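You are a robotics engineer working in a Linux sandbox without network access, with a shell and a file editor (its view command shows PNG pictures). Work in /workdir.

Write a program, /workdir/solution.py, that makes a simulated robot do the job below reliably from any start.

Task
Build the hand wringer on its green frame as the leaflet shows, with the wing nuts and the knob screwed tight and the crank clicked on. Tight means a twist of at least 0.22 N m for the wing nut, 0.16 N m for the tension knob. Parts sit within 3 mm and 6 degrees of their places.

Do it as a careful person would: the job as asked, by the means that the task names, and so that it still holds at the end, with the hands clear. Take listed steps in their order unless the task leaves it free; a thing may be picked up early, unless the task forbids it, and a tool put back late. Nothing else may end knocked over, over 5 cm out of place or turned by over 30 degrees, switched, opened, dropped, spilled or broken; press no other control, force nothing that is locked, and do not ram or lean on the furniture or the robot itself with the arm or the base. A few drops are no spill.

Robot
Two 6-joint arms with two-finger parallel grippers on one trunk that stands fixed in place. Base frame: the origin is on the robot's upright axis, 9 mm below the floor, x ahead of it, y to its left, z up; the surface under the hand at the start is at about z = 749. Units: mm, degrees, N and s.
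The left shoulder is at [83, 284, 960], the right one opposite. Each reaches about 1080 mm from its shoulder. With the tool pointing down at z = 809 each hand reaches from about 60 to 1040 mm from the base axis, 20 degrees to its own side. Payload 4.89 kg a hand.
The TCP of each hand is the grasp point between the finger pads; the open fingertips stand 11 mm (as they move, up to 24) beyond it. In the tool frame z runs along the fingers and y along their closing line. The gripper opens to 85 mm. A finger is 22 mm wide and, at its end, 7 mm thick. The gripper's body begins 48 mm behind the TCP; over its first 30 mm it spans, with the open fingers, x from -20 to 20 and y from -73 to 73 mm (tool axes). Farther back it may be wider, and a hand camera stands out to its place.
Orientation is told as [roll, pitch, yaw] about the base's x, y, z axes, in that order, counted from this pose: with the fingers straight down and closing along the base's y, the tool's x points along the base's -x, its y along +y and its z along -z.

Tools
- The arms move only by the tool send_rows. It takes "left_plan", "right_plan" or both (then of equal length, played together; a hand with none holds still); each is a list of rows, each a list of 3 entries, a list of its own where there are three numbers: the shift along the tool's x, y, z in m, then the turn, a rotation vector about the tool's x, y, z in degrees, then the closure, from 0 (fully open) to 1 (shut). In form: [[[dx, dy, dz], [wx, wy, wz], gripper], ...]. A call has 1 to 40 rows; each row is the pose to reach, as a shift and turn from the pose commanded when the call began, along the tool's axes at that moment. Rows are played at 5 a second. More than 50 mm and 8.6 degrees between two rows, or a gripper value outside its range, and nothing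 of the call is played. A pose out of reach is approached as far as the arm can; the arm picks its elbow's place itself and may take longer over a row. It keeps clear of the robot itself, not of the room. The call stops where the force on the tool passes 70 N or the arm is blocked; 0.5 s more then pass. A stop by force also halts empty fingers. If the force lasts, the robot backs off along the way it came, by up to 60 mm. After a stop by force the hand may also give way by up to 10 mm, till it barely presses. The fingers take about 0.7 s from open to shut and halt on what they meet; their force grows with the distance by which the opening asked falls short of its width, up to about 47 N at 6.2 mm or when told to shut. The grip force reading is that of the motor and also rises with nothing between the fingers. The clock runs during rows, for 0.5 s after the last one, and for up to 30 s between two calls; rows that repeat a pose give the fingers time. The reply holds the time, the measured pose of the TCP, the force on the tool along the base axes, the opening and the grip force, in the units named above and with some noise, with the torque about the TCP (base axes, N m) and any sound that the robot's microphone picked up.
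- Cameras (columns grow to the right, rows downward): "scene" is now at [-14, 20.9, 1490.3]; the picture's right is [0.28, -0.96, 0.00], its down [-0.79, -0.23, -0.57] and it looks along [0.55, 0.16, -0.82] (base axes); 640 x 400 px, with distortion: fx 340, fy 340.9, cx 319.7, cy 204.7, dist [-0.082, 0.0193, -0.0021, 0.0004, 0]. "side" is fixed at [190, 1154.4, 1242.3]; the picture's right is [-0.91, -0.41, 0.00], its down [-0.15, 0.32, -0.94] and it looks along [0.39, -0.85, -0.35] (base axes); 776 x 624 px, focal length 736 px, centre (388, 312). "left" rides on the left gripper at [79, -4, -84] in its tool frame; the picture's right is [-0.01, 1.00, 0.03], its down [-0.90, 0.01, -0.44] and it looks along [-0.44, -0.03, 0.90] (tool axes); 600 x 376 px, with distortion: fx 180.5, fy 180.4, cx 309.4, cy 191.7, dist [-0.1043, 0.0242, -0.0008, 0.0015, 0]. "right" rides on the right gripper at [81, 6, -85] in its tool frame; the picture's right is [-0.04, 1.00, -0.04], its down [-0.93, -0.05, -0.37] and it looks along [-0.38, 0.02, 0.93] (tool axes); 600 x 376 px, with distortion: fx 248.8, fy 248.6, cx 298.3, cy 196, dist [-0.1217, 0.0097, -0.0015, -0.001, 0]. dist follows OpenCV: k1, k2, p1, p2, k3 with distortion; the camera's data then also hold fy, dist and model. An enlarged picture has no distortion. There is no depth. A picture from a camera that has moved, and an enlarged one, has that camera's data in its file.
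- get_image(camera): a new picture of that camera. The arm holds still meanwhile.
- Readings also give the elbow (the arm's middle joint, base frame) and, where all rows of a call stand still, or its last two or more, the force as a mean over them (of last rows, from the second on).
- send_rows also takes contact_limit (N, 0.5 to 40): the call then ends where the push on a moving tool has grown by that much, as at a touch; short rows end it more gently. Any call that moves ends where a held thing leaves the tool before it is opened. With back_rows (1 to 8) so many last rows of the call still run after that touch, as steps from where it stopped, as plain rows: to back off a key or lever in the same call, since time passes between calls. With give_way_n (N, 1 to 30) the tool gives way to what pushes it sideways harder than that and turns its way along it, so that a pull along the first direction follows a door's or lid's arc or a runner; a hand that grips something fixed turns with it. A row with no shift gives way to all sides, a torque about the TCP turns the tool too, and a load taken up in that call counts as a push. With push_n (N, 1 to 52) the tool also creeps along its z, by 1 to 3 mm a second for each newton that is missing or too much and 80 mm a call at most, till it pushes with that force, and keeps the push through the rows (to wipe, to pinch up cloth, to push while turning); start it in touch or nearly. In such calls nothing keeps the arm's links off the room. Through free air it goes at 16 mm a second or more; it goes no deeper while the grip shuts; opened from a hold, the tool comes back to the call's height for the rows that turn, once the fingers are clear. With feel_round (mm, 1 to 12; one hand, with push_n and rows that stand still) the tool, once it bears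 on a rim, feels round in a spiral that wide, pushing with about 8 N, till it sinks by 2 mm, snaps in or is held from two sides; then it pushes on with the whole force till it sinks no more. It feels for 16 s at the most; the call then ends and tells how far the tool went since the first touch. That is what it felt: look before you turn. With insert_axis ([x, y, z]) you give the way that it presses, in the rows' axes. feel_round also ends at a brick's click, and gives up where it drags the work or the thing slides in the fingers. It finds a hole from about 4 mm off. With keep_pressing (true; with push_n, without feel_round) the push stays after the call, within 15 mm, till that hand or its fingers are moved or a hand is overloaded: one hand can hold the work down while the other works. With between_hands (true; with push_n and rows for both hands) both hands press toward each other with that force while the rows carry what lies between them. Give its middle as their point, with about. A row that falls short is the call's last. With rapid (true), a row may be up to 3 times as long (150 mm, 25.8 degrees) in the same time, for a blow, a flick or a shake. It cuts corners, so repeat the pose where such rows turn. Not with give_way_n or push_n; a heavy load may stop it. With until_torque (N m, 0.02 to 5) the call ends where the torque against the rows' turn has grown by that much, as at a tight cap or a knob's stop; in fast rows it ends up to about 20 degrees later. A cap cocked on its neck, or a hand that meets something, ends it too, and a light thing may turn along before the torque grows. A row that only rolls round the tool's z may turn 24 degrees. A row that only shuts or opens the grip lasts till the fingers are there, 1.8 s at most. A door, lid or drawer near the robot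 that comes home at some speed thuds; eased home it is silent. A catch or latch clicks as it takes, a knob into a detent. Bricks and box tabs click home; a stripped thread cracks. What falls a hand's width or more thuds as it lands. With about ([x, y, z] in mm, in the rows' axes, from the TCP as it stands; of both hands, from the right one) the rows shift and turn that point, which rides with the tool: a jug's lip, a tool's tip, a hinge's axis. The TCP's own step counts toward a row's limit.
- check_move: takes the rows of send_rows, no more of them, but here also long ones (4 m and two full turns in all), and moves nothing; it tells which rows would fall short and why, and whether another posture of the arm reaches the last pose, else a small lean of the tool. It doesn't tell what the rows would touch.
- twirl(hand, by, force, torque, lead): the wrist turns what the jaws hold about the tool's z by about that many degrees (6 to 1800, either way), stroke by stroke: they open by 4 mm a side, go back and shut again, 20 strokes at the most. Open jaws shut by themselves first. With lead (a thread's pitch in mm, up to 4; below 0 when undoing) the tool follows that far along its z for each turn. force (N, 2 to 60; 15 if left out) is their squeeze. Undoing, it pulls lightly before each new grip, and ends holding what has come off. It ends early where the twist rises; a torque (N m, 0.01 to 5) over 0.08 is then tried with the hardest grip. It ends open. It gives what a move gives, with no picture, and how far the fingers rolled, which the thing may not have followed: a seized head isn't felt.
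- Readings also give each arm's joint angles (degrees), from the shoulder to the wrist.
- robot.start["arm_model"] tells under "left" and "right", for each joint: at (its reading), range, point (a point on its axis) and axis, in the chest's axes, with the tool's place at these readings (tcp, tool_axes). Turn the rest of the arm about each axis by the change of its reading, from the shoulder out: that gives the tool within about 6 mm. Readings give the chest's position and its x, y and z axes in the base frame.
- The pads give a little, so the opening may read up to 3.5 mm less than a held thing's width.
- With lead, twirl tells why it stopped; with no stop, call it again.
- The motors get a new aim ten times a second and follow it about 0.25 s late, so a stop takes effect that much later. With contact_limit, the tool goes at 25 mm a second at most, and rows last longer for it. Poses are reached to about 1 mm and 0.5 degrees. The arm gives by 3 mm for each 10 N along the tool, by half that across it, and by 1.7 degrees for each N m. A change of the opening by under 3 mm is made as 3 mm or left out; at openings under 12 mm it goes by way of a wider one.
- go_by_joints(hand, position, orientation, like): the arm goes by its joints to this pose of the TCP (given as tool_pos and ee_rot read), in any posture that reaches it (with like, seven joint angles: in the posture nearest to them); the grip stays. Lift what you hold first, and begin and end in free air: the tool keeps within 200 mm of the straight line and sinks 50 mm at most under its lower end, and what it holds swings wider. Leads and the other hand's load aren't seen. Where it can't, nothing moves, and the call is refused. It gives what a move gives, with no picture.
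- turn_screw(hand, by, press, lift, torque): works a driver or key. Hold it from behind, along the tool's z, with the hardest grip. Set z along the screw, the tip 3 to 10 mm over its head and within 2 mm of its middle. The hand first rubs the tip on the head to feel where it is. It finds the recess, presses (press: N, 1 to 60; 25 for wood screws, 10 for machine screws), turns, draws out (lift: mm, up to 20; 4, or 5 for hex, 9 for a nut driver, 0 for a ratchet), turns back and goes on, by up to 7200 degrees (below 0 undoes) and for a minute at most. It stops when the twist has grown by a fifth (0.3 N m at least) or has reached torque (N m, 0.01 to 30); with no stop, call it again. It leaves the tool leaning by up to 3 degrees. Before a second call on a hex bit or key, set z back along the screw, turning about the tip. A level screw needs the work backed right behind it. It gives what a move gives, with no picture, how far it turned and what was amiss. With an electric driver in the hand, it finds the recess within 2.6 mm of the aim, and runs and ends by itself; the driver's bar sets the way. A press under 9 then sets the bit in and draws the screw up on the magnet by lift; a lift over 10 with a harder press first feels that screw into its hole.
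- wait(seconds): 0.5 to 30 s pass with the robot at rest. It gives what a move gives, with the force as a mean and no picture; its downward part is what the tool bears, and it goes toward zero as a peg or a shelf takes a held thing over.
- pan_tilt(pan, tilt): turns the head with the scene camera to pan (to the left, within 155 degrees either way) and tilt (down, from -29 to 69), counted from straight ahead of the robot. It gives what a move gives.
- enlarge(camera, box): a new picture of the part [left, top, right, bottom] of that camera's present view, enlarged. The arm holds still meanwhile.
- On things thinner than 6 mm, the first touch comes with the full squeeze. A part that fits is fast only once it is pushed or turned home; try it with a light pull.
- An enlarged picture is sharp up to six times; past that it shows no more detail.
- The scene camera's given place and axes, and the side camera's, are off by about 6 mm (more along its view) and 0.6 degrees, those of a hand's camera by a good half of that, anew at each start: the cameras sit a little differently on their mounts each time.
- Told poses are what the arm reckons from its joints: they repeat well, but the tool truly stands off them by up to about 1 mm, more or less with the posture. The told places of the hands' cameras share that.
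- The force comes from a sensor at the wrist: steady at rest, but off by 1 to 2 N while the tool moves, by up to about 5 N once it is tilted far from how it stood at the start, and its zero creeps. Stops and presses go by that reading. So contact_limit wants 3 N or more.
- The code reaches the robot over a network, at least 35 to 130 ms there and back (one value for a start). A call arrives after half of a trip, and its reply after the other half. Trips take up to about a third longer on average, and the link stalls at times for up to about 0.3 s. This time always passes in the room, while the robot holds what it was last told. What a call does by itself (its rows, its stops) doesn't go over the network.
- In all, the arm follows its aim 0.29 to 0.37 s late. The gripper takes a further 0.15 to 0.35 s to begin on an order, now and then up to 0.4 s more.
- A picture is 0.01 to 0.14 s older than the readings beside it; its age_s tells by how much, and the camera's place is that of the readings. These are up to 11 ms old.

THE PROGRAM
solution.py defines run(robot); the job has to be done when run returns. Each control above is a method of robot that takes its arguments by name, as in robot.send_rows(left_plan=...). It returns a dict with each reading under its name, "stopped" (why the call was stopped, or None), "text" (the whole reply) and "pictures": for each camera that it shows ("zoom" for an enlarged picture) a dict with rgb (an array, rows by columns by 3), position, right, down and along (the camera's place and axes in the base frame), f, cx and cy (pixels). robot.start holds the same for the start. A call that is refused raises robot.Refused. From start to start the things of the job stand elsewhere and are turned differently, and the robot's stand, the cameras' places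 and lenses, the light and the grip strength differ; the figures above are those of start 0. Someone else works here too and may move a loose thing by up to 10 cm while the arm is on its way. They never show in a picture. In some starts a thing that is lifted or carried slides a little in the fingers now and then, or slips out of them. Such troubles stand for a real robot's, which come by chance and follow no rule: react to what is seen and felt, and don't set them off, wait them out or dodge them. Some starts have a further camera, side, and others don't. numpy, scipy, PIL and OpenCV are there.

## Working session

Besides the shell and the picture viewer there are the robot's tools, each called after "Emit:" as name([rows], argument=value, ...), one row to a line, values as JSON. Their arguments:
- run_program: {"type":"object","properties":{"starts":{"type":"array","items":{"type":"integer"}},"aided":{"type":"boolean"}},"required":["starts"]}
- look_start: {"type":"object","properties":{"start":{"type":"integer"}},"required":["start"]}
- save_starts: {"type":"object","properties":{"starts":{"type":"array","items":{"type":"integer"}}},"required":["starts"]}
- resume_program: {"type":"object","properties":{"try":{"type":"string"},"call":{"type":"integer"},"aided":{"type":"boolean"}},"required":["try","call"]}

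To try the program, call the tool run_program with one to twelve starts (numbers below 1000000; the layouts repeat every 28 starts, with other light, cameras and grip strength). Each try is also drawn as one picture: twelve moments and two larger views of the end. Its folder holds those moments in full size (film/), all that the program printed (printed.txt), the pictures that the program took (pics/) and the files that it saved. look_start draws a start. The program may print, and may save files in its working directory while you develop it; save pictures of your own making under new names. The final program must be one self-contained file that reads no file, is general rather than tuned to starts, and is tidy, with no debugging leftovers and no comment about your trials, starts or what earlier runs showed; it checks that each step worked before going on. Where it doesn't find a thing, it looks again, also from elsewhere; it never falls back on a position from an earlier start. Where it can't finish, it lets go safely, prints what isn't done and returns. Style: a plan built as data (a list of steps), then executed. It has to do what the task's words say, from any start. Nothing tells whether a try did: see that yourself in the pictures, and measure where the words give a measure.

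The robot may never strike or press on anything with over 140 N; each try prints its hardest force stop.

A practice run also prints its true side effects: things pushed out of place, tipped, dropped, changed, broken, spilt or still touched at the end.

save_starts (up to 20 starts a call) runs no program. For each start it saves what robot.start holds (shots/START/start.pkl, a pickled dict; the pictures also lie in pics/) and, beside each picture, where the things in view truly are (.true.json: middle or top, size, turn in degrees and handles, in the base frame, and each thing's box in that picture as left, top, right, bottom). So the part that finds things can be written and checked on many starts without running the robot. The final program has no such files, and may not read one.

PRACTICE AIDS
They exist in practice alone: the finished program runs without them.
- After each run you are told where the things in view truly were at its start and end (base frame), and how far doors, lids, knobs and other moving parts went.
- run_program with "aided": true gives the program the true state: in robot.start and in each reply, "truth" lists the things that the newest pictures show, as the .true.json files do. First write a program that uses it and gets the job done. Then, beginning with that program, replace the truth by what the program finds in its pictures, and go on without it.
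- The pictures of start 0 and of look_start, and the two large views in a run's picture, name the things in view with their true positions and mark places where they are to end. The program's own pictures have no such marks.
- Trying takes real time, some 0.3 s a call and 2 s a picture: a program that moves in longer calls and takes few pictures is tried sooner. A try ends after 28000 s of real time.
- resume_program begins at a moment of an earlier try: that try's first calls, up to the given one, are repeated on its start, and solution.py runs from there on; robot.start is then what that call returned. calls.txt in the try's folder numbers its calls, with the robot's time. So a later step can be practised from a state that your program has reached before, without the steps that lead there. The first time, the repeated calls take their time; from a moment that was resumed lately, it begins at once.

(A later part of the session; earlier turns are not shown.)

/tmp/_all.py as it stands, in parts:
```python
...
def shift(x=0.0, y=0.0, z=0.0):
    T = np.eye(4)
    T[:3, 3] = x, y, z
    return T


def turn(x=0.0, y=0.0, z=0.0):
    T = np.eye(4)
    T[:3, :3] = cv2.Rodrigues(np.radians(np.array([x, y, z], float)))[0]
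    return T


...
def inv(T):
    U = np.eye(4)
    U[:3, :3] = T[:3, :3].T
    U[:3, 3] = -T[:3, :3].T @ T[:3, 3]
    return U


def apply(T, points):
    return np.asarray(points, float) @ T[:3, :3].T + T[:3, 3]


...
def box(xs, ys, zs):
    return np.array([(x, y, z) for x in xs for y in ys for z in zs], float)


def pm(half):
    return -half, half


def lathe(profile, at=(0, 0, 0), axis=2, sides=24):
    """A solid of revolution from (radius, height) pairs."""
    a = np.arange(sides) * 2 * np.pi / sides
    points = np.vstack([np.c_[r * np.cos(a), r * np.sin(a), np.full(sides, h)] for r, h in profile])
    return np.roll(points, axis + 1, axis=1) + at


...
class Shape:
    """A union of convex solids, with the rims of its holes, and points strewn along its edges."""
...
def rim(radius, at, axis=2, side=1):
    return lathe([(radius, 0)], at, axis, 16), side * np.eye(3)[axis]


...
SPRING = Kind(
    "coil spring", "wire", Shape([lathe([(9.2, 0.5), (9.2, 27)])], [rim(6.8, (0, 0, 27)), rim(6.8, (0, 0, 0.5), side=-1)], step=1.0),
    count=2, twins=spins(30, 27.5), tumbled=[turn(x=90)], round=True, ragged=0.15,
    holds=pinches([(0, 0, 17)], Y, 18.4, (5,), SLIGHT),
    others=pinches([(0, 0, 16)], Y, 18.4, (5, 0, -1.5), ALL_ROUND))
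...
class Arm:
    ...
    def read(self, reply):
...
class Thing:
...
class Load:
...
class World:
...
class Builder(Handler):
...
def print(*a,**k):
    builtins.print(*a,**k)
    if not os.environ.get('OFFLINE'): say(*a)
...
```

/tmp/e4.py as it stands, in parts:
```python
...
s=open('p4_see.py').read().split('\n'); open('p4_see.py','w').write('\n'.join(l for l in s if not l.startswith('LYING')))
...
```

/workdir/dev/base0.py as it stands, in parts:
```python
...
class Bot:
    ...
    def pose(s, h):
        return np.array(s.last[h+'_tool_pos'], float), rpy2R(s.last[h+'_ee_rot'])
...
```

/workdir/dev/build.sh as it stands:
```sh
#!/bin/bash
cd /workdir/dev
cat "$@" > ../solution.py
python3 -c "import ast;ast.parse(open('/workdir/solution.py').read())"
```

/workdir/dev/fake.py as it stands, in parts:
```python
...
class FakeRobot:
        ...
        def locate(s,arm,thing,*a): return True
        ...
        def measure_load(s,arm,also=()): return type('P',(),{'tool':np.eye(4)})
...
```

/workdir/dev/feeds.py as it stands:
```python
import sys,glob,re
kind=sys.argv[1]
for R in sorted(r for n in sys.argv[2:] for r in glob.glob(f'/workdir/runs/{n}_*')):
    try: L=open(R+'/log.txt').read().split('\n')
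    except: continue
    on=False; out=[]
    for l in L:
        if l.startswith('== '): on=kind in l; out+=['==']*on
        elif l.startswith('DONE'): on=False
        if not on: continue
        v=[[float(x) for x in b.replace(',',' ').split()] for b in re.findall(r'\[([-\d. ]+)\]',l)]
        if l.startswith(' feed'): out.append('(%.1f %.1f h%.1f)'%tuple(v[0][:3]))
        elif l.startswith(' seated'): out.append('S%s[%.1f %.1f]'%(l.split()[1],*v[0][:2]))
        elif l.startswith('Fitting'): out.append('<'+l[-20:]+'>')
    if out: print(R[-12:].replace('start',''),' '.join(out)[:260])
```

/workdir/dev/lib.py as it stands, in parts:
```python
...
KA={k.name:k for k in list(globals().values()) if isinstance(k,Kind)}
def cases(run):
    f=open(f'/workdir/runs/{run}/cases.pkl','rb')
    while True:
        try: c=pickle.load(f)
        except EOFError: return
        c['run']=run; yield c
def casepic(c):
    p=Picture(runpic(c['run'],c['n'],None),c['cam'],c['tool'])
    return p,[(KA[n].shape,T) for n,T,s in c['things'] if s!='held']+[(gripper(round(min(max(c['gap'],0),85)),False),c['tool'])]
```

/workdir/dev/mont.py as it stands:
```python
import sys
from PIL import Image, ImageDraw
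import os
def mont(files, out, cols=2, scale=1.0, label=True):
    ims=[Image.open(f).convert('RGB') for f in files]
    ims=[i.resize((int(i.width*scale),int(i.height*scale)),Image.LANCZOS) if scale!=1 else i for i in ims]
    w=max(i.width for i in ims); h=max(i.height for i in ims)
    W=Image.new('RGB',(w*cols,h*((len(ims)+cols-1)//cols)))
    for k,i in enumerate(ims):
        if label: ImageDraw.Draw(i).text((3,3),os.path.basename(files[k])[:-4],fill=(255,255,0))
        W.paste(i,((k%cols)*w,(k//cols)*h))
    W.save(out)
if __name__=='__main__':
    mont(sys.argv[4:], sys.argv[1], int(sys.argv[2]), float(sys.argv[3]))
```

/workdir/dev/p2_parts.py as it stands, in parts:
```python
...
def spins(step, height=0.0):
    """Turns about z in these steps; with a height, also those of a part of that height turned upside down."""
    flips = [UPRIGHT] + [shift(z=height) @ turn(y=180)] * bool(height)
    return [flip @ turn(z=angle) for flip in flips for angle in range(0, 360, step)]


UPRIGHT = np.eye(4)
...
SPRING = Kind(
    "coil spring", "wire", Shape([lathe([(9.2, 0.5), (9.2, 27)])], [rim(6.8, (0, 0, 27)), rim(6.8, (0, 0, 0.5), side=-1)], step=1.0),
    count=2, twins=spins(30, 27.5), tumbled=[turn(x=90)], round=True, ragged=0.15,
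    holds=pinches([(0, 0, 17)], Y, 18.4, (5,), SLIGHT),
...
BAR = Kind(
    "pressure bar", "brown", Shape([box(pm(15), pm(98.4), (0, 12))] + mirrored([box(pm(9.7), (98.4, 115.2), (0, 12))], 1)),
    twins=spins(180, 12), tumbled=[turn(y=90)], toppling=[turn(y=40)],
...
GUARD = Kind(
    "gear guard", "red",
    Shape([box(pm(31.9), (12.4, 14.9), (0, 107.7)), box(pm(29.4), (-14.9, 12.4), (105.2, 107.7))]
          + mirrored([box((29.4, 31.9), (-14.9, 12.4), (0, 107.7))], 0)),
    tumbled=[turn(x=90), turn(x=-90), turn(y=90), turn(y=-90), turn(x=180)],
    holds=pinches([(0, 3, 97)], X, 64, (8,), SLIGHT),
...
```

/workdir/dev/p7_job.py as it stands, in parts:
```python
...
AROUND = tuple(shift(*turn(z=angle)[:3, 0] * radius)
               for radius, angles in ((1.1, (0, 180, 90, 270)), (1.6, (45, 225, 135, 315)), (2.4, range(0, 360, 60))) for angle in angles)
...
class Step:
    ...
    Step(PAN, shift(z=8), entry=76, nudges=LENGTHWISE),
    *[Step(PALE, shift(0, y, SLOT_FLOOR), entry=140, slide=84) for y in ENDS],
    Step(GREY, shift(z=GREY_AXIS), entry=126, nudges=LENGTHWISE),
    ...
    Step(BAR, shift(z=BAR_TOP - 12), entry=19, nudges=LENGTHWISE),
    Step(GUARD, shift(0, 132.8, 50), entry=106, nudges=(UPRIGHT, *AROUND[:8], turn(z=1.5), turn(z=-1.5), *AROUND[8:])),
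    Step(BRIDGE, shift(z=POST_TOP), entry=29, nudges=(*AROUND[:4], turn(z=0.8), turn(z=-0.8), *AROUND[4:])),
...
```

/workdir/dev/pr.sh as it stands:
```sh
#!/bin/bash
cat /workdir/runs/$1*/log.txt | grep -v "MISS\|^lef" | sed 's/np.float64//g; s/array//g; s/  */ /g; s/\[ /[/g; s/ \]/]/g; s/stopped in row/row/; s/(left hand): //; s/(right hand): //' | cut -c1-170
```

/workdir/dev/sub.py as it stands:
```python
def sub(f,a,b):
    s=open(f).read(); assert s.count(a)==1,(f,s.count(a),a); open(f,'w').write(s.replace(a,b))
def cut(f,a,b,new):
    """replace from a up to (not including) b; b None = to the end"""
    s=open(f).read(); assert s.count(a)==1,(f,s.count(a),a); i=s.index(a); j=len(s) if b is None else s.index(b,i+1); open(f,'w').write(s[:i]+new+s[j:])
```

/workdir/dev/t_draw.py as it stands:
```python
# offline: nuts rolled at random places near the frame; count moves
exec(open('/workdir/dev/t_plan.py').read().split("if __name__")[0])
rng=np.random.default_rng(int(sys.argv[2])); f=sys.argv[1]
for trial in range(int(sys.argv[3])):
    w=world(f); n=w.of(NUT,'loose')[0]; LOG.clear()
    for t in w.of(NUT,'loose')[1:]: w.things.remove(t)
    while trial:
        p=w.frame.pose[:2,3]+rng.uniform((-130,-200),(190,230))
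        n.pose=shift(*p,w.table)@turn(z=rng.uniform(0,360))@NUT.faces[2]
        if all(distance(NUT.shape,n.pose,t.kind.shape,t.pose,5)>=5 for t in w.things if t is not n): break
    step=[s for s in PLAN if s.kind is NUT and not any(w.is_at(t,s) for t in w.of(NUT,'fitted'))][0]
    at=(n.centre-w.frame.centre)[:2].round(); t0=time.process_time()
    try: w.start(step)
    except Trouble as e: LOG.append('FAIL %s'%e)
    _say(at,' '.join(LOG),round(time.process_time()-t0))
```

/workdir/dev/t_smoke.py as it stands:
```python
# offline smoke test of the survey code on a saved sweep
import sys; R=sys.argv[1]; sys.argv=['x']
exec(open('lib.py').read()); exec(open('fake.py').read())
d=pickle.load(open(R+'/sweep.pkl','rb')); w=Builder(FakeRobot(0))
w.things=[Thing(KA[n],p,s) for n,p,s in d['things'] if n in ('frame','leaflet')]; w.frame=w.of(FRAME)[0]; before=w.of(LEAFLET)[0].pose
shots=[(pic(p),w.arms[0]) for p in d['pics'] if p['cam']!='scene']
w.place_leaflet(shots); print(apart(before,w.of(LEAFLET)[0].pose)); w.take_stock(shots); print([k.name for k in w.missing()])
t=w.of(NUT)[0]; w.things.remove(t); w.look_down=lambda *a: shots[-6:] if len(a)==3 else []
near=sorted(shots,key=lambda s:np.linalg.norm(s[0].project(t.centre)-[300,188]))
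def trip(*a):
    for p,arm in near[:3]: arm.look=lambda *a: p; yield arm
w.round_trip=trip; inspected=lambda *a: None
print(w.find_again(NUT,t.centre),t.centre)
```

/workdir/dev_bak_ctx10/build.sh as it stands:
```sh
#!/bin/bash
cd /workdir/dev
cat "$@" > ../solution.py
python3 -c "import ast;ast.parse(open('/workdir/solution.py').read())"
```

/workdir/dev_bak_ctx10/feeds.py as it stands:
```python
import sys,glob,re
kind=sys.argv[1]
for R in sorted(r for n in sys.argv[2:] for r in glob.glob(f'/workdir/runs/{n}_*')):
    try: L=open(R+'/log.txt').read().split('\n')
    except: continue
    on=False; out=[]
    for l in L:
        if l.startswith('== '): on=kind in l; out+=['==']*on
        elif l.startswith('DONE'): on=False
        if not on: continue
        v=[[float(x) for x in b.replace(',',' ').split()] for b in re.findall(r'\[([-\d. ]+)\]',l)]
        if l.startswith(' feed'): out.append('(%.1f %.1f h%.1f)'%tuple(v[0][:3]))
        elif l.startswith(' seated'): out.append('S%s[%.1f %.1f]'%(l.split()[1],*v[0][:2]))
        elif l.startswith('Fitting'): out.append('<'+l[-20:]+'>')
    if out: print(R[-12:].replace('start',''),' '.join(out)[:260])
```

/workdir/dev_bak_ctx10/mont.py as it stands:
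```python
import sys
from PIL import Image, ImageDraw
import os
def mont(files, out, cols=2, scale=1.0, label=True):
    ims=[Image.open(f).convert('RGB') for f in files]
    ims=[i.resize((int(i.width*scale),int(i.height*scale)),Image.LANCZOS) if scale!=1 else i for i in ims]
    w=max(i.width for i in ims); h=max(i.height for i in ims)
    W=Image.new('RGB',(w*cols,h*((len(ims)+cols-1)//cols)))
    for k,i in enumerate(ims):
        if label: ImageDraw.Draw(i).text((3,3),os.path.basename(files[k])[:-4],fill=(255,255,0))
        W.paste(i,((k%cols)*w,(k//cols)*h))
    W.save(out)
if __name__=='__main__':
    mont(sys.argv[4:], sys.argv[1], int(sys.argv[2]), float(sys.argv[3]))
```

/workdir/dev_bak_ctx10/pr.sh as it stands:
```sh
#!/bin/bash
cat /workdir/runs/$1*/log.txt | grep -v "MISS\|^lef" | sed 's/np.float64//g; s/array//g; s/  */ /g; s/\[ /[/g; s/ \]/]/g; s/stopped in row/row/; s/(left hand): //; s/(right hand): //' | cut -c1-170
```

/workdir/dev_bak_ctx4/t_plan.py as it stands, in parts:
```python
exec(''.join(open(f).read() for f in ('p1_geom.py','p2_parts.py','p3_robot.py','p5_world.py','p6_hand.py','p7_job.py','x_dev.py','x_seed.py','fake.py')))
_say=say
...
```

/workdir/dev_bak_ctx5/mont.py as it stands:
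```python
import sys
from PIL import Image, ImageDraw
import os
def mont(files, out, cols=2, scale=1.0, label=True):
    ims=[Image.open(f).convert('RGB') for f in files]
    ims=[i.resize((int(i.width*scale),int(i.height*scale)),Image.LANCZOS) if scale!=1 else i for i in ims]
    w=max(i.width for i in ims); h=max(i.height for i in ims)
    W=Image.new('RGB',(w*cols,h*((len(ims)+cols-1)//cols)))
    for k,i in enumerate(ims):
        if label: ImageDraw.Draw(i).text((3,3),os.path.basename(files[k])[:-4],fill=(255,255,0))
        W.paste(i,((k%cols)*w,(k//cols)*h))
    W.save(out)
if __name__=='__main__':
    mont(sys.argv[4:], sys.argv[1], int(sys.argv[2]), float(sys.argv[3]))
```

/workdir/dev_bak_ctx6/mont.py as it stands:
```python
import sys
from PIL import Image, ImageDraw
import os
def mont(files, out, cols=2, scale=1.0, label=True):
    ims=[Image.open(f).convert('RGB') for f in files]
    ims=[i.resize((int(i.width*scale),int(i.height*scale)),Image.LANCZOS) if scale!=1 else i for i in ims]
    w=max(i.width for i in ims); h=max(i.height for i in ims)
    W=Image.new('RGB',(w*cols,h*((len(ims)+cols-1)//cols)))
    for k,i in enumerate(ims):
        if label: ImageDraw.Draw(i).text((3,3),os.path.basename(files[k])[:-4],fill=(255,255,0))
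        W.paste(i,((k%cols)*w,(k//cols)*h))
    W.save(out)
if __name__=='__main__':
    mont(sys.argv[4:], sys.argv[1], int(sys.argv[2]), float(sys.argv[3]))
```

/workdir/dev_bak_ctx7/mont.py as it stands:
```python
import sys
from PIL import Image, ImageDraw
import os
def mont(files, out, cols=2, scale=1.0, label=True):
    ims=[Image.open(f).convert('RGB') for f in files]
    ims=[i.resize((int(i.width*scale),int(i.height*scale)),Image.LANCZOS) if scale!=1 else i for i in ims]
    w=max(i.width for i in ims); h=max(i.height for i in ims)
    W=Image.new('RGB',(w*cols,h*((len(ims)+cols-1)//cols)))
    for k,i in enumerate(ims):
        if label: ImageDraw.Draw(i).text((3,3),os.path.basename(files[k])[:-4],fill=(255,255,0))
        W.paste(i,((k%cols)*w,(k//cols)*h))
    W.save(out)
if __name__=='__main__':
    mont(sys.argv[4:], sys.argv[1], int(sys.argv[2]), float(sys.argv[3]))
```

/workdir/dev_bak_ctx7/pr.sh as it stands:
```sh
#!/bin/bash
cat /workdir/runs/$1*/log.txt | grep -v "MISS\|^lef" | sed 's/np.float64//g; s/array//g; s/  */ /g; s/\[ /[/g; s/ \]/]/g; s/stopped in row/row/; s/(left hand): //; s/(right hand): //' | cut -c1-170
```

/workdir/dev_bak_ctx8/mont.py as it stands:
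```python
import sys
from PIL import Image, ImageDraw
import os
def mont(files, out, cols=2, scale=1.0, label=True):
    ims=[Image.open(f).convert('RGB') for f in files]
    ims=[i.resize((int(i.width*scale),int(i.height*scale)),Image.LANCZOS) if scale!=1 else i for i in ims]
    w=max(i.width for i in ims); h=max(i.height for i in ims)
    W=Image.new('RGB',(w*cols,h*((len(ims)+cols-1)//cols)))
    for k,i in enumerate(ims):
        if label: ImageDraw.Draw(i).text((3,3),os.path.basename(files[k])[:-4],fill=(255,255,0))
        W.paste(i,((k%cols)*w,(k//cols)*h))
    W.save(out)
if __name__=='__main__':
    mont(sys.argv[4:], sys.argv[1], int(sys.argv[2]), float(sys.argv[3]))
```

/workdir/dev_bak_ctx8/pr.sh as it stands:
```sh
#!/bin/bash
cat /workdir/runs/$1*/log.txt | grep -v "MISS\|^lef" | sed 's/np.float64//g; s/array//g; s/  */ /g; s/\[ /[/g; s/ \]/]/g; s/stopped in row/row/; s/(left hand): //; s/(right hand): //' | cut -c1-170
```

```bash
cd /workdir/dev && python3 feeds.py "gear guard" 037; ./pr.sh 037_start245 | awk '/DONE dark/{f++} /DONE coil/{g++} f==2&&g<2' | sed 's/in hand \[[^]]*\]/ih/' | head -38; ./pr.sh 037_start249 | grep -B5 -A3 thud | head -12; grep -h MISS ../runs/037_*/log.txt | cut -c1-150
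```

```text
037_230 == (0.8 -0.1 h9.6) (-0.2 -0.1 h9.7) (0.8 -0.1 h9.7) (-0.1 -0.2 h9.4) (0.0 0.7 h-0.6) S0.75[0.9 0.7]
037_231 == (0.4 -0.0 h9.6) (-0.0 -0.3 h9.7) (0.5 0.1 h9.6) (-0.5 -0.6 h9.7) (0.1 0.8 h-0.3) S0.98[-0.1 0.5]
037_234 == (0.2 -0.2 h-0.8) S0.99[0.1 0.2]
037_235 == (0.3 -0.2 h9.6) (0.2 -0.7 h9.4) (0.8 -0.1 h9.3) (-0.2 0.7 h-0.8) S1.0[-0.4 -0.2]
037_245 == (0.2 -0.4 h9.3) (-0.3 -0.0 h-0.5) S1.0[-0.1 0.2]
037_247 == (0.5 -0.3 h-0.0) S0.92[0.2 0.1]
037_248 == (0.4 0.3 h9.7) (-0.3 0.3 h9.7) (0.8 0.4 h9.8) (-0.5 -0.1 h9.7) (-0.4 1.0 h-0.3) S1.0[-0.8 0.1]
037_249 == (0.5 -0.1 h-0.7) S0.93[1.1 -1.2]
DONE dark bearing block 178 402.4 451 61
 locate coil spring left 0.65 [0.22 0.82 0.01 -0.01 0. 0.]
 grip False 18.8 18.4 [-0.14 -0.06 -0.1 -0.21 -0.01 -0.1] [0.1 0.6 0.3]
 locate coil spring left 0.77 [0.75 0.41 -0.27 -0. 0.02 0.]
== coil spring left 0.0 release at 0.0
 ih 0.78 [-0.02 0.03 -0.07 0. -0. 0. 3.92] TRUE[-0.5 -0.2 1.1]
 guide 0.95 [0.49 -0.09 -0.09 0. -0. 0.02]
 feed False [0.19 0.25 -0.54 -0.12 -0.17 -0.12] [0. 0.9 4.2] [-0.11 0.06 0.] None
 let go 31.5 [0. 1.3 0.1] None
 seated 0.83 1.04 [-1.29 -0.08 0.37 -0.11 -0.05 -0.12] TRUE[-0.5 0.4 -0.2]
DONE coil spring 194 430.8 480 62
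 locate coil spring left 0.63 [1.34 0.26 -0.1 0.01 0.01 -0.]
 grip False 18.4 18.4 [0. 0.01 0.5 -0.03 -0.01 0.19] [0.6 1.3 1.7]
 locate coil spring left 0.83 [1.26 0.52 -0.41 -0. -0.01 -0.]
== coil spring left 1.0 release at 0.0
 ih 0.76 [0.02 0.19 0.04 -0. -0. 0. -0.44] TRUE[-3.7 -0.5 2.4]
 guide 0.95 [0.11 -0.22 0.16 0. 0. 0.01]
 feed True [2.42 0.46 40.28 -0.19 -0.7 0.23] [3.2 0.6 0.2] [-0.14 0.01 -0.04] None
 ih 0.76 [-0.01 -0.11 -0.09 -0. 0.01 0. -0.56] TRUE[-3.7 0.4 2.3]
 feed True [2.66 0.1 39.27 0.01 -0.6 0.28] [5. 0.6 -1.2] [-0.08 -0.13 -0.04] None
 ih 0.71 [-0. -0.04 -0.01 -0. 0.01 0. 0.3] TRUE[-3.7 -0.5 2.5]
 feed True [0.87 0.72 42.58 -0.18 -0.69 0.33] [3.6 0.8 1.4] [-0.24 -0.15 -0.08] None
 ih 0.7 [-0. -0.02 -0.01 -0. 0.01 0. -0.08] TRUE[-3.6 -0.1 2.4]
 feed True [1.7 0.82 41.03 0.11 -0.08 0.01] [-0.2 0.4 -0.2] [-0.07 -0.07 -0.04] None
 ih 0.72 [-0. -0. 0.05 0. 0.01 0. 0.36] TRUE[-3.9 -0.3 2.7]
 feed True [2.48 -0.94 38.43 0.01 -0.47 0.58] [3.4 0.8 -0.6] [-0.09 -0.13 -0.04] None
 ih 0.73 [0. 0.04 -0.01 -0. 0.01 0. -0.06] TRUE[-3.7 0.3 2.9]
 feed True [2.52 1.48 38.1 0.02 -0.16 0.18] [3.4 0.1 0.1] [-0.08 -0.02 -0.03] None
 ih 0.72 [-0. -0.03 -0.01 -0. 0. 0. 0.36] TRUE[-3.5 0.4 2.9]
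 feed True [0.97 -0.8 42.9 0.02 -0.96 0.18] [1.2 1.1 0.1] [-0.16 0.12 -0.07] None
 ih 0.72 [0. 0.01 0.06 -0. 0.01 0. -0.1] TRUE[-3.8 -0. 2.9]
 feed True [1.24 1.58 42.03 -0.27 -0.85 0.3] [4.3 -0.2 0.2] [-0.06 -0.2 -0.04] None
 ih 0.66 [-0.02 -0.14 0.13 0. 0.01 -0. 1.96] TRUE[-3.6 -0. 3.]
 feed False [3.06 -1.2 -1.8 -0.17 0.16 -0.17] [7. 0.9 2.1] [-0.07 -0.02 -0.02] None
 let go 31.2 [-0.3 -0.3 0.5] None
 seated 0.75 1.58 [-0.1 -1.52 -0.01 0.14 -0.04 -0.01] TRUE[-0.5 -1.1 -0.2]
 locate pale bearing block right 0.85 [-0.02 -0.32 -0.13 0. -0. -0.08]
== pale bearing block right 1.0 release at 78
 in hand [0.83, 0.83, 0.83, 0.83, 0.83, 0.84] 0.92 [0.08 0.06 0.45 0.02 -0.04 -0.04 -0.01] TRUE[0.2 -0.1 -0.6]
 guide 0.92 [-0.28 0.07 0.17 -0. 0.01 0.01]
 feed False [-0.03 -0.36 78.18 0.07 -0.05 -0.06] [0.1 -0.2 -0.2] [-0.02 0.03 0.] None
 HEARD 86 thud
 let go 36.4 [0.3 0. 0.] thud
 seated 0.88 0.43 [-0.47 0.22 0.51 0. 0.06 -0.43] TRUE[-0.3 0.4 -0.7]
DONE pale bearing block 88 215.8 274 44
 locate grey roller left 0.87 [-0.11 0.09 0.07 -0. 0. -0.02]
  MISS 569 [ 7.98 -1.23 -9.21 -0.07  1.02  0.18] True [ -1.7 -34.6   1. ] [18.2, 36.3, 0.0, 104.7, 152.9, 47.5, -72.3]
  MISS 681 [ 8.99 -0.34 -9.61 -0.07  0.83  0.31] True [-11.3 -34.6   3.3] [6.2, 42.6, 0.0, 91.3, 144.0, 46.9, -75.1]
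  MISS 682 [ 10.13  -0.34 -10.88   0.     1.03   0.38] True [-11.3 -39.5   3.4] [6.3, 42.6, 0.0, 91.3, 144.0, 47.1, -74.9]
  MISS 683 [ 10.62  -0.36 -11.38   0.07   1.13   0.45] True [-11.3 -41.6   3.4] [6.4, 42.6, 0.0, 91.2, 144.1, 47.2, -74.8]
  MISS 620 [ 8.38 -0.15 -9.57 -0.12  0.9   0.39] True [ -3.9 -42.    2.8] [18.5, 31.3, 0.0, 118.8, 165.0, 48.1, -67.7]
  MISS 621 [  9.22   0.12 -10.13  -0.22   1.     0.39] True [ -3.7 -44.6   2.6] [18.7, 31.3, 0.0, 118.7, 165.0, 48.2, -67.5]
  MISS 569 [ 8.12 -0.67 -9.29  0.15  0.51  0.28] True [  0.  -29.8   3.6] [13.9, 53.3, 0.0, 70.0, 131.3, 46.1, -78.4]
  MISS 570 [  9.27  -0.99 -10.44   0.22   0.71   0.35] True [  0.2 -34.4   3.3] [13.9, 53.3, 0.0, 69.9, 131.2, 46.3, -78.3]
  MISS 571 [  9.76  -0.99 -11.08   0.22   0.71   0.35] True [  0.3 -37.7   3.4] [14.0, 53.3, 0.0, 69.8, 131.2, 46.4, -78.2]
```

```bash
cd /workdir/runs && python3 - <<'E'
import glob,re,collections
C=collections.Counter()
for f in sorted(glob.glob('03[1-7]_*/log.txt')):
    L=open(f).read().split('\n'); h=None
    for l in L:
        if l.startswith('== '): h=(l.split()[-4],l.split()[-1]) if 'pale' in l else None
        if h and l.startswith(' let go'): C[h,'thud' in l]+=1; h=None
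print(sorted(C.items()))
E
cd 037_start245; ls | grep coil | head -8 | tr '\n' ' '; python3 ../../dev/mont.py /tmp/a.jpg 3 0.7 $(ls | grep coil | sed -n '2,3p;5,8p')
```

```text
[((('0.0', '74'), False), 27), ((('1.0', '68'), False), 4), ((('1.0', '70'), False), 2), ((('1.0', '78'), True), 1), ((('1.0', '80'), False), 1), ((('2.0', '66'), False), 1), ((('2.0', '74'), False), 1), ((('3.0', '62'), False), 1), ((('4.0', '20'), False), 2), ((('5.0', '16'), False), 11), ((('5.0', '18'), False), 12), ((('5.0', '22'), False), 1)]
d180_locate_coil_spring.jpg d184_locate_coil_spring.jpg d187_held_coil_spring.jpg d194_seated_coil_spring.jpg d196_locate_coil_spring.jpg d200_locate_coil_spring.jpg d203_held_coil_spring.jpg d207_held_coil_spring.jpg 
```

View /tmp/a.jpg

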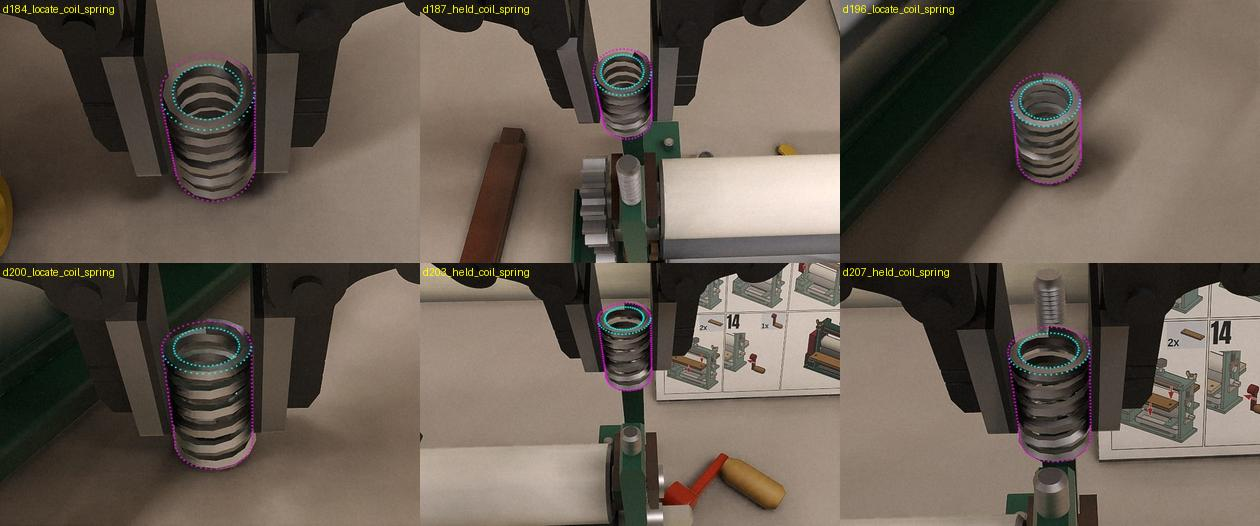

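```bash
cd /workdir/dev && cat > terr.py <<'E'
# true minus believed middle, in the tool's axes, before/after each fit: terr.py KIND RUNS
exec(open('lib.py').read())
for R in sorted(r for n in sys.argv[2:] for r in glob.glob(f'/workdir/runs/{n}*')):
    run=R.split('/')[-1]; out=[]; prev=None
    for c in cases(run):
        if sys.argv[1] not in c['kind'] or c['what'] not in('locate','held') or (prev==c['what']=='held'): continue
        prev=c['what']; T=c['truth']; T=T.get('things') if isinstance(T,dict) else T; k=KA[c['kind']]
        def err(P):
            q=apply(P,k.shape.corners); q=(q.min(0)+q.max(0))/2
            return min((np.array(t['centre'])-q for t in T if t['name']==k.name),key=np.linalg.norm,default=np.zeros(3))@c['tool'][:3,:3]
        e=err(c['after']); out.append(('| ' if c['what']=='locate' and c['gap']>k.holds[0].width+4 else '')+'%s(%.1f %.1f)'%(c['what'][0],e[0],e[2]))
    print(run[-3:],' '.join(out)[:230])
E
python3 terr.py spring 035 037
```

```text
217 | l(1.1 -0.1) l(0.9 -1.5) | l(-0.5 -0.4) l(0.8 -1.8) h(1.1 -0.7)
218 | l(0.8 -1.0) l(0.8 -0.2) h(1.2 -1.4) | l(-0.2 -0.6) l(1.8 -1.2) h(2.0 -1.4)
219 | l(1.2 -1.0) l(1.4 -1.8) h(1.0 -2.1) | l(0.1 -1.5) | l(-0.8 -0.1) l(-1.3 -1.1) h(-1.0 0.6) | l(1.2 -1.2) | l(0.5 -1.6) l(0.6 -2.1) h(0.8 -2.7) | l(0.2 -1.6) l(0.9 -2.1) h(0.4 -2.6) | l(0.4 -1.6) l(0.5 -2.3) h(1.2 -3.0) | l(0.1 -1
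220 | l(0.7 -1.4) l(0.8 -0.7) h(1.3 -0.6) | l(1.0 -1.0) l(1.2 -0.7) h(1.1 -1.7)
221 | l(0.8 -1.4) l(1.0 -1.6) h(1.4 -1.0) | l(0.5 -1.2) l(2.2 -2.2) h(1.8 -2.1)
222 | l(-1.1 -0.2) l(0.2 -1.0) h(1.2 -1.1) | l(-0.2 -0.5) l(0.1 -2.4) h(0.7 -1.3)
223 | l(-0.2 -1.5) l(1.5 -1.8) h(1.5 -1.7) | l(-0.0 -1.2) l(0.4 -1.2) h(0.9 -0.9)
233 | l(-0.1 -1.8) l(1.0 -1.3) h(1.3 -2.9) | l(0.4 -1.1) | l(0.7 -1.5) l(1.4 -1.6) h(2.0 -2.3)
230 | l(0.7 -1.3) l(0.0 -1.7) h(0.4 -1.2) | l(0.4 -1.5) l(-0.7 -2.3) h(-0.1 -0.9)
231 | l(0.5 -0.1) l(0.7 0.1) h(0.7 0.4) | l(1.5 -1.3) l(2.4 -1.5) h(2.4 -1.2)
234 | l(1.4 -0.7) l(1.1 -0.9) h(2.1 -1.2) | l(0.1 -0.7) l(1.7 -0.9) h(2.1 -0.5)
235 | l(-1.2 -0.5) l(0.8 -0.4) h(0.8 -0.5) | l(0.6 -1.1) l(1.8 -2.6) h(1.5 -2.7)
245 | l(0.5 -0.0) l(0.4 -1.3) h(0.6 -0.9) | l(1.7 -0.9) l(2.6 -2.6) h(2.8 -3.1)
247 | l(0.8 -0.7) l(0.4 -1.7) h(0.6 -1.6) | l(0.1 -1.3) | l(0.5 -0.5) l(-0.3 -2.1) h(0.1 -0.8)
248 | l(0.4 -1.2) l(1.2 -2.2) h(1.1 -1.7) | l(0.2 -1.3) l(0.6 -1.1) h(1.7 -1.1)
249 | l(0.5 -0.7) l(0.8 -0.4) h(1.4 0.2) | l(0.2 -0.6) l(2.2 -2.0) h(2.3 -1.6)
```

```bash
cd /workdir/dev && cat > t_bias.py <<'E'
exec(open('lib.py').read()); exec(open('fake.py').read()); say=lambda *a:None
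def case(*a): pass
import collections
C=[c for R in sorted(glob.glob('/workdir/runs/03[57]_*')) for c in cases(R.split('/')[-1])]
def err(c,P):
    T=c['truth']; T=T.get('things') if isinstance(T,dict) else T; k=KA[c['kind']]
    q=apply(P,k.shape.corners); q=(q.min(0)+q.max(0))/2 if k is not SPRING else apply(P,np.array([0,0,14.]))
    return min((np.array(t['centre'])-q for t in T if t['name']==k.name),key=np.linalg.norm,default=np.full(3,99.))@c['tool'][:3,:3]
E=collections.defaultdict(list)
for c in C:
    if c['what'] in('locate','held') and c['kind'] not in('crank','tension knob'):
        e=err(c,c['after'])
        if np.linalg.norm(e)<7: E[c['kind'],c['what']].append(e)
for k in sorted(E): print(k,len(E[k]),np.mean(E[k],0).round(1),np.std(E[k],0).round(1))
S=[(a,b,h) for a,b,h in zip(C,C[1:],C[2:]) if a['kind']==b['kind']==h['kind']=='coil spring' and (a['what'],b['what'],h['what'])==('locate','locate','held') and abs(a['after'][2,2])>.9]
P=[[casepic(c)[0] for c in s] for s in S]; w=Builder(FakeRobot(0)); arm=w.arms[0]
for r,z0,z1,ri in ((9.2,.5,27,6.8),(9.2,1.5,27.5,6.8),(9.2,2,28,6.8),(9.3,1.5,27.5,6.6),(9.0,1.5,27.5,6.8),(9.2,1.5,26.5,6.8),(9.2,3,27,6.8)):
    SPRING.shape=Shape([lathe([(r,z0),(r,z1)])],[rim(ri,(0,0,z1)),rim(ri,(0,0,z0),side=-1)],step=1.0); es=[]
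    for s,ps in zip(S,P):
        t=Thing(SPRING,s[0]['before']); e=[]
        if t.pose[2,2]<0: t.pose=t.pose@shift(z=27.5)@turn(y=180)
        for i,(c,p) in enumerate(zip(s,ps)):
            arm.pose=c['tool']; arm.gap=c['gap']; arm.mount=inv(c['tool'])@c['cam']; arm.look=lambda *a: p
            w.things=[Thing(KA[a],T,q) for a,T,q in c['things']]+[t]
            if i<2: w.locate(arm,t,*([(3,2,1,.6)]*i)); rel=inv(c['tool'])@t.pose; e.append(err(c,t.pose))
            else: t.state='held'; arm.load=Load(t,SPRING.holds[0],rel); w.measure_load(arm); e.append(err(c,c['tool']@arm.load.pose))
        es.append(np.array(e)[:,[0,2]].ravel())
    print(r,z0,z1,ri,np.mean(es,0).round(1),np.std(es,0).round(2))
E
python3 t_bias.py
```

```text
('coil spring', 'held') 140 [ 1.1 -0.3 -2.2] [0.7 0.3 1.4]
('coil spring', 'locate') 82 [ 0.6 -0.4 -1. ] [0.8 0.4 0.6]
('dark bearing block', 'held') 37 [ 0.1 -0.2  0.1] [0.3 0.5 0.5]
('dark bearing block', 'locate') 79 [ 0.1 -0.2  0.2] [0.4 0.4 0.5]
('drip pan', 'held') 33 [-0.1 -0.2 -0.3] [0.5 0.4 0.5]
('drip pan', 'locate') 34 [-0.3 -0.1 -0.7] [0.6 0.4 0.8]
('feed board', 'held') 68 [-0.1 -0.  -0.4] [0.5 0.4 0.5]
('feed board', 'locate') 79 [ 0.1 -0.1 -0.3] [0.5 0.4 0.5]
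('gear guard', 'held') 92 [ 0.8 -0.  -0.8] [0.9 0.5 0.8]
('gear guard', 'locate') 62 [ 0.4 -0.1 -0.9] [0.4 0.4 0.5]
('grey roller', 'held') 32 [-2.2  0.4 -0.6] [0.9 2.9 0.9]
('grey roller', 'locate') 15 [-2.4  0.1 -0.5] [0.5 4.1 0.3]
('pale bearing block', 'held') 38 [-0.  -0.2  0.1] [0.6 0.4 0.7]
('pale bearing block', 'locate') 86 [ 0.  -0.2  0.3] [0.4 0.4 0.5]
('pressure bar', 'held') 34 [-0.1 -0.  -2.3] [0.8 0.4 0.9]
('pressure bar', 'locate') 40 [-0.  -0.1 -0.9] [0.5 0.5 0.7]
('top bridge', 'held') 32 [-0.2  0.1 -0.2] [0.4 0.4 0.6]
('top bridge', 'locate') 34 [-0.3 -0.1 -0. ] [0.4 0.5 0.5]
('white roller', 'held') 31 [-1.   0.2 -0.1] [0.4 2.4 0.6]
('white roller', 'locate') 18 [-1.9  0.1 -0.2] [1.1 3.5 0.4]
('wing nut', 'held') 50 [ 0.7 -0.1 -0.9] [1.1 0.4 1. ]
('wing nut', 'locate') 152 [ 0.9 -0.3  0.5] [1.8 1.5 1.3]
9.2 0.5 27 6.8 [ 0.3 -0.8  0.9 -1.3  1.2 -1.3] [0.64 0.51 0.82 0.67 0.71 0.98]
9.2 1.5 27.5 6.8 [ 0.  -0.7  0.4 -1.4  0.7 -1.3] [0.67 0.53 0.69 0.63 0.61 0.97]
9.2 2 28 6.8 [-0.1 -0.7  0.3 -1.5  0.5 -1.6] [0.69 0.56 0.65 0.59 0.58 0.98]
9.3 1.5 27.5 6.6 [-0.1 -0.7  0.6 -1.5  0.9 -1.6] [0.73 0.53 0.74 0.71 0.66 1.08]
9.0 1.5 27.5 6.8 [ 0.1 -0.7 -0.1 -0.8  0.2 -0.7] [0.66 0.5  0.68 0.88 0.63 1.06]
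9.2 1.5 26.5 6.8 [ 0.4 -0.7  0.4 -1.1  0.7 -1.1] [0.68 0.53 0.66 0.85 0.68 1.9 ]
9.2 3 27 6.8 [-0.  -0.7 -0.2 -1.3  0.  -1.1] [0.81 0.57 0.83 0.67 0.8  1.34]
```

```bash
cd /workdir/dev && PYTHONPATH=. python3 - <<'E'
from sub import *
sub('p2_parts.py','Shape([lathe([(9.2, 0.5), (9.2, 27)])], [rim(6.8, (0, 0, 27)), rim(6.8, (0, 0, 0.5), side=-1)], step=1.0)','Shape([lathe([(9, 1), (9, 27)])], [rim(6.8, (0, 0, 27)), rim(6.8, (0, 0, 1), side=-1)], step=1.0)')
sub('p2_parts.py','twins=spins(30, 27.5), tumbled=[turn(x=90)], round=True','twins=spins(30, 28), tumbled=[turn(x=90)], raised=1.0, round=True')
sub('p2_parts.py','box(pm(15), pm(98.4), (0, 12))','box(pm(14.8), pm(98.4), (0, 12))')
sub('p7_job.py','entry=140, slide=84','entry=140, slide=74')
sub('p7_job.py','Step(GUARD, shift(0, 132.8, 50), entry=106, nudges=(UPRIGHT, *AROUND[:8], turn','Step(GUARD, shift(0, 133.4, 50), entry=106, nudges=(*AROUND[2:4], UPRIGHT, *AROUND[:8], turn')
E
./pr.sh 037_start249 | grep -B4 -A4 "guide 0.0" | sed 's/in hand \[[^]]*\]/ih/'; ./pr.sh 037_start247 | grep -A12 "== crank" | sed 's/in hand \[[^]]*\]/ih/'
(python3 t_plan.py ../runs/037_start23*/state_cal.pkl | sed 's/grey.*wing/.. wing/' | cut -c1-150 > /tmp/o1) & python3 t_plan.py ../runs/037_start24*/state_cal.pkl | sed 's/grey.*wing/.. wing/' | cut -c1-150; wait; cat /tmp/o1
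```

```text
 locate feed board right 0.92 [0.03 0.52 -0.38 0.01 -0. -0.04]
== feed board right 0.0 22
 ih 0.96 [0.18 -0.05 1.22 0.02 0.09 0.04 -0.04] TRUE[-0.3 0.6 0.3]
 ih 0.97 [-0.09 -0.04 -0.16 0.01 -0.14 0.04 0.05] TRUE[-0.1 0.2 0.6]
 guide 0.0 [0. 0. 0. 0. 0. 0.]
 touch True [-0.11 0.23 -2.39] [-0.06 0.01 0.05] [0.2 1. 1.] [-0.3 0.14 -0.03]
 let go 58.0 [0.3 0.7 0.4] None
 seated 0.99 0.84 [0.61 -0.27 -0.28 -0.08 0. -0.05] TRUE[-1.8 0.1 -0.2]
DONE feed board 520 1142.6 1144 90
== crank right 0.0 [-0.08 -123.1 82.79 0.1 3.92 0.02]
 ih 0.96 [-0.35 -0.01 0.27 -0.04 -0.75 -0.15 0.22] 
 ih 0.96 [-0.17 0.02 0.25 -0.04 -0.07 -0.01 0.11] 
 feed True [-0.13 -13.2 -0.36 -0.19 0.18 0.49] [-0.6 0. -1.7] [0. -0.05 -0.01] None
 ih 0.97 [-0.06 -0.05 0.08 0.33 -0.25 -0.23 0.03] 
 feed True [1.18 -12.77 -1.01 -0.19 -0.05 0.01] [0.1 0.4 -1.6] [-0.06 0.04 -0.03] None
 ih 0.96 [0.02 -0. 0.04 -0.06 0.05 -0.09 -0.01] 
 feed False [-1.43 -0.89 0.19 0.26 0.12 0.13] [-0.1 0.1 -1.6] [0. -0.08 -0.05] None
 let go 38.5 [-0.2 0.2 -0.8] None
 HEARD 621 snap
 pushed True -2.52 [-3.7 -44.6 2.6] snap
DONE crank 624 1363.6 1484 187
The wringer is built.
037_start245 [] drip:l0 pale:l0@74 pale:l0@74 .. wing:l5 Tl0 cpu12 tensi:l2 Tl0 feed:r0/22 feed:l0/22 crank:r0 | 48 2257
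037_start247 [] drip:l0 pale:l5@18 pale:l0@74 .. wing:l0 Tl0 tensi:l2 Tl0 feed:l0/22 feed:r0/22 cpu11 crank:r0 | 231 2390
037_start248 [] drip:l0 pale:l0@74 pale:r0@74 .. wing:r4 Tl0 cpu8 tensi:r2 Tl0 feed:l0/22 feed:r0/22 crank:r0 | 40 2283
037_start249 [] drip:l0 pale:l5@16 pale:r5@18 .. wing:l5 Tl0 tensi:l2 Tl0 feed:r0/22 feed:l2/22 crank:r0 | 34 2401
037_start230 [] drip:l0 pale:l4@20 pale:l2@74 .. wing:r4 Tl0 tensi:r2 Tl0 feed:l0/22 feed:l0/22 crank:r0 | 38 2114
037_start231 [] drip:l0 pale:l5@16 (Rr) (Rr) pale:r0@74 cpu9 .. wing:l0 Tl0 cpu26 tensi:r2 Tl0 feed:l0/22 feed:l2/22 crank:r0 | 64 2302
037_start234 [] drip:l0 pale:l0@74 pale:r0@74 .. wing:l4 Tl0 tensi:l4 Tl0 feed:r0/22 feed:l0/22 crank:r0 | 29 2244
037_start235 [] drip:l0 pale:l5@18 pale:r0@74 .. wing:l0 Tl0 cpu12 tensi:r2 Tl0 feed:r0/22 feed:l1/22 crank:r0 | 52 2457
```

```bash
cd /workdir/dev && ./build.sh $(cat PARTS) x_dev.py && (python3 t_smoke.py ../runs/031_start204 2>&1 | tail -2 | cut -c1-200)
```

```text
 inspect wing nut 0.86 0.65 [445.83 345.76 757.2 ] [-0.19  0.98  0.  ] 
True [444.93 345.77 757.58]
```

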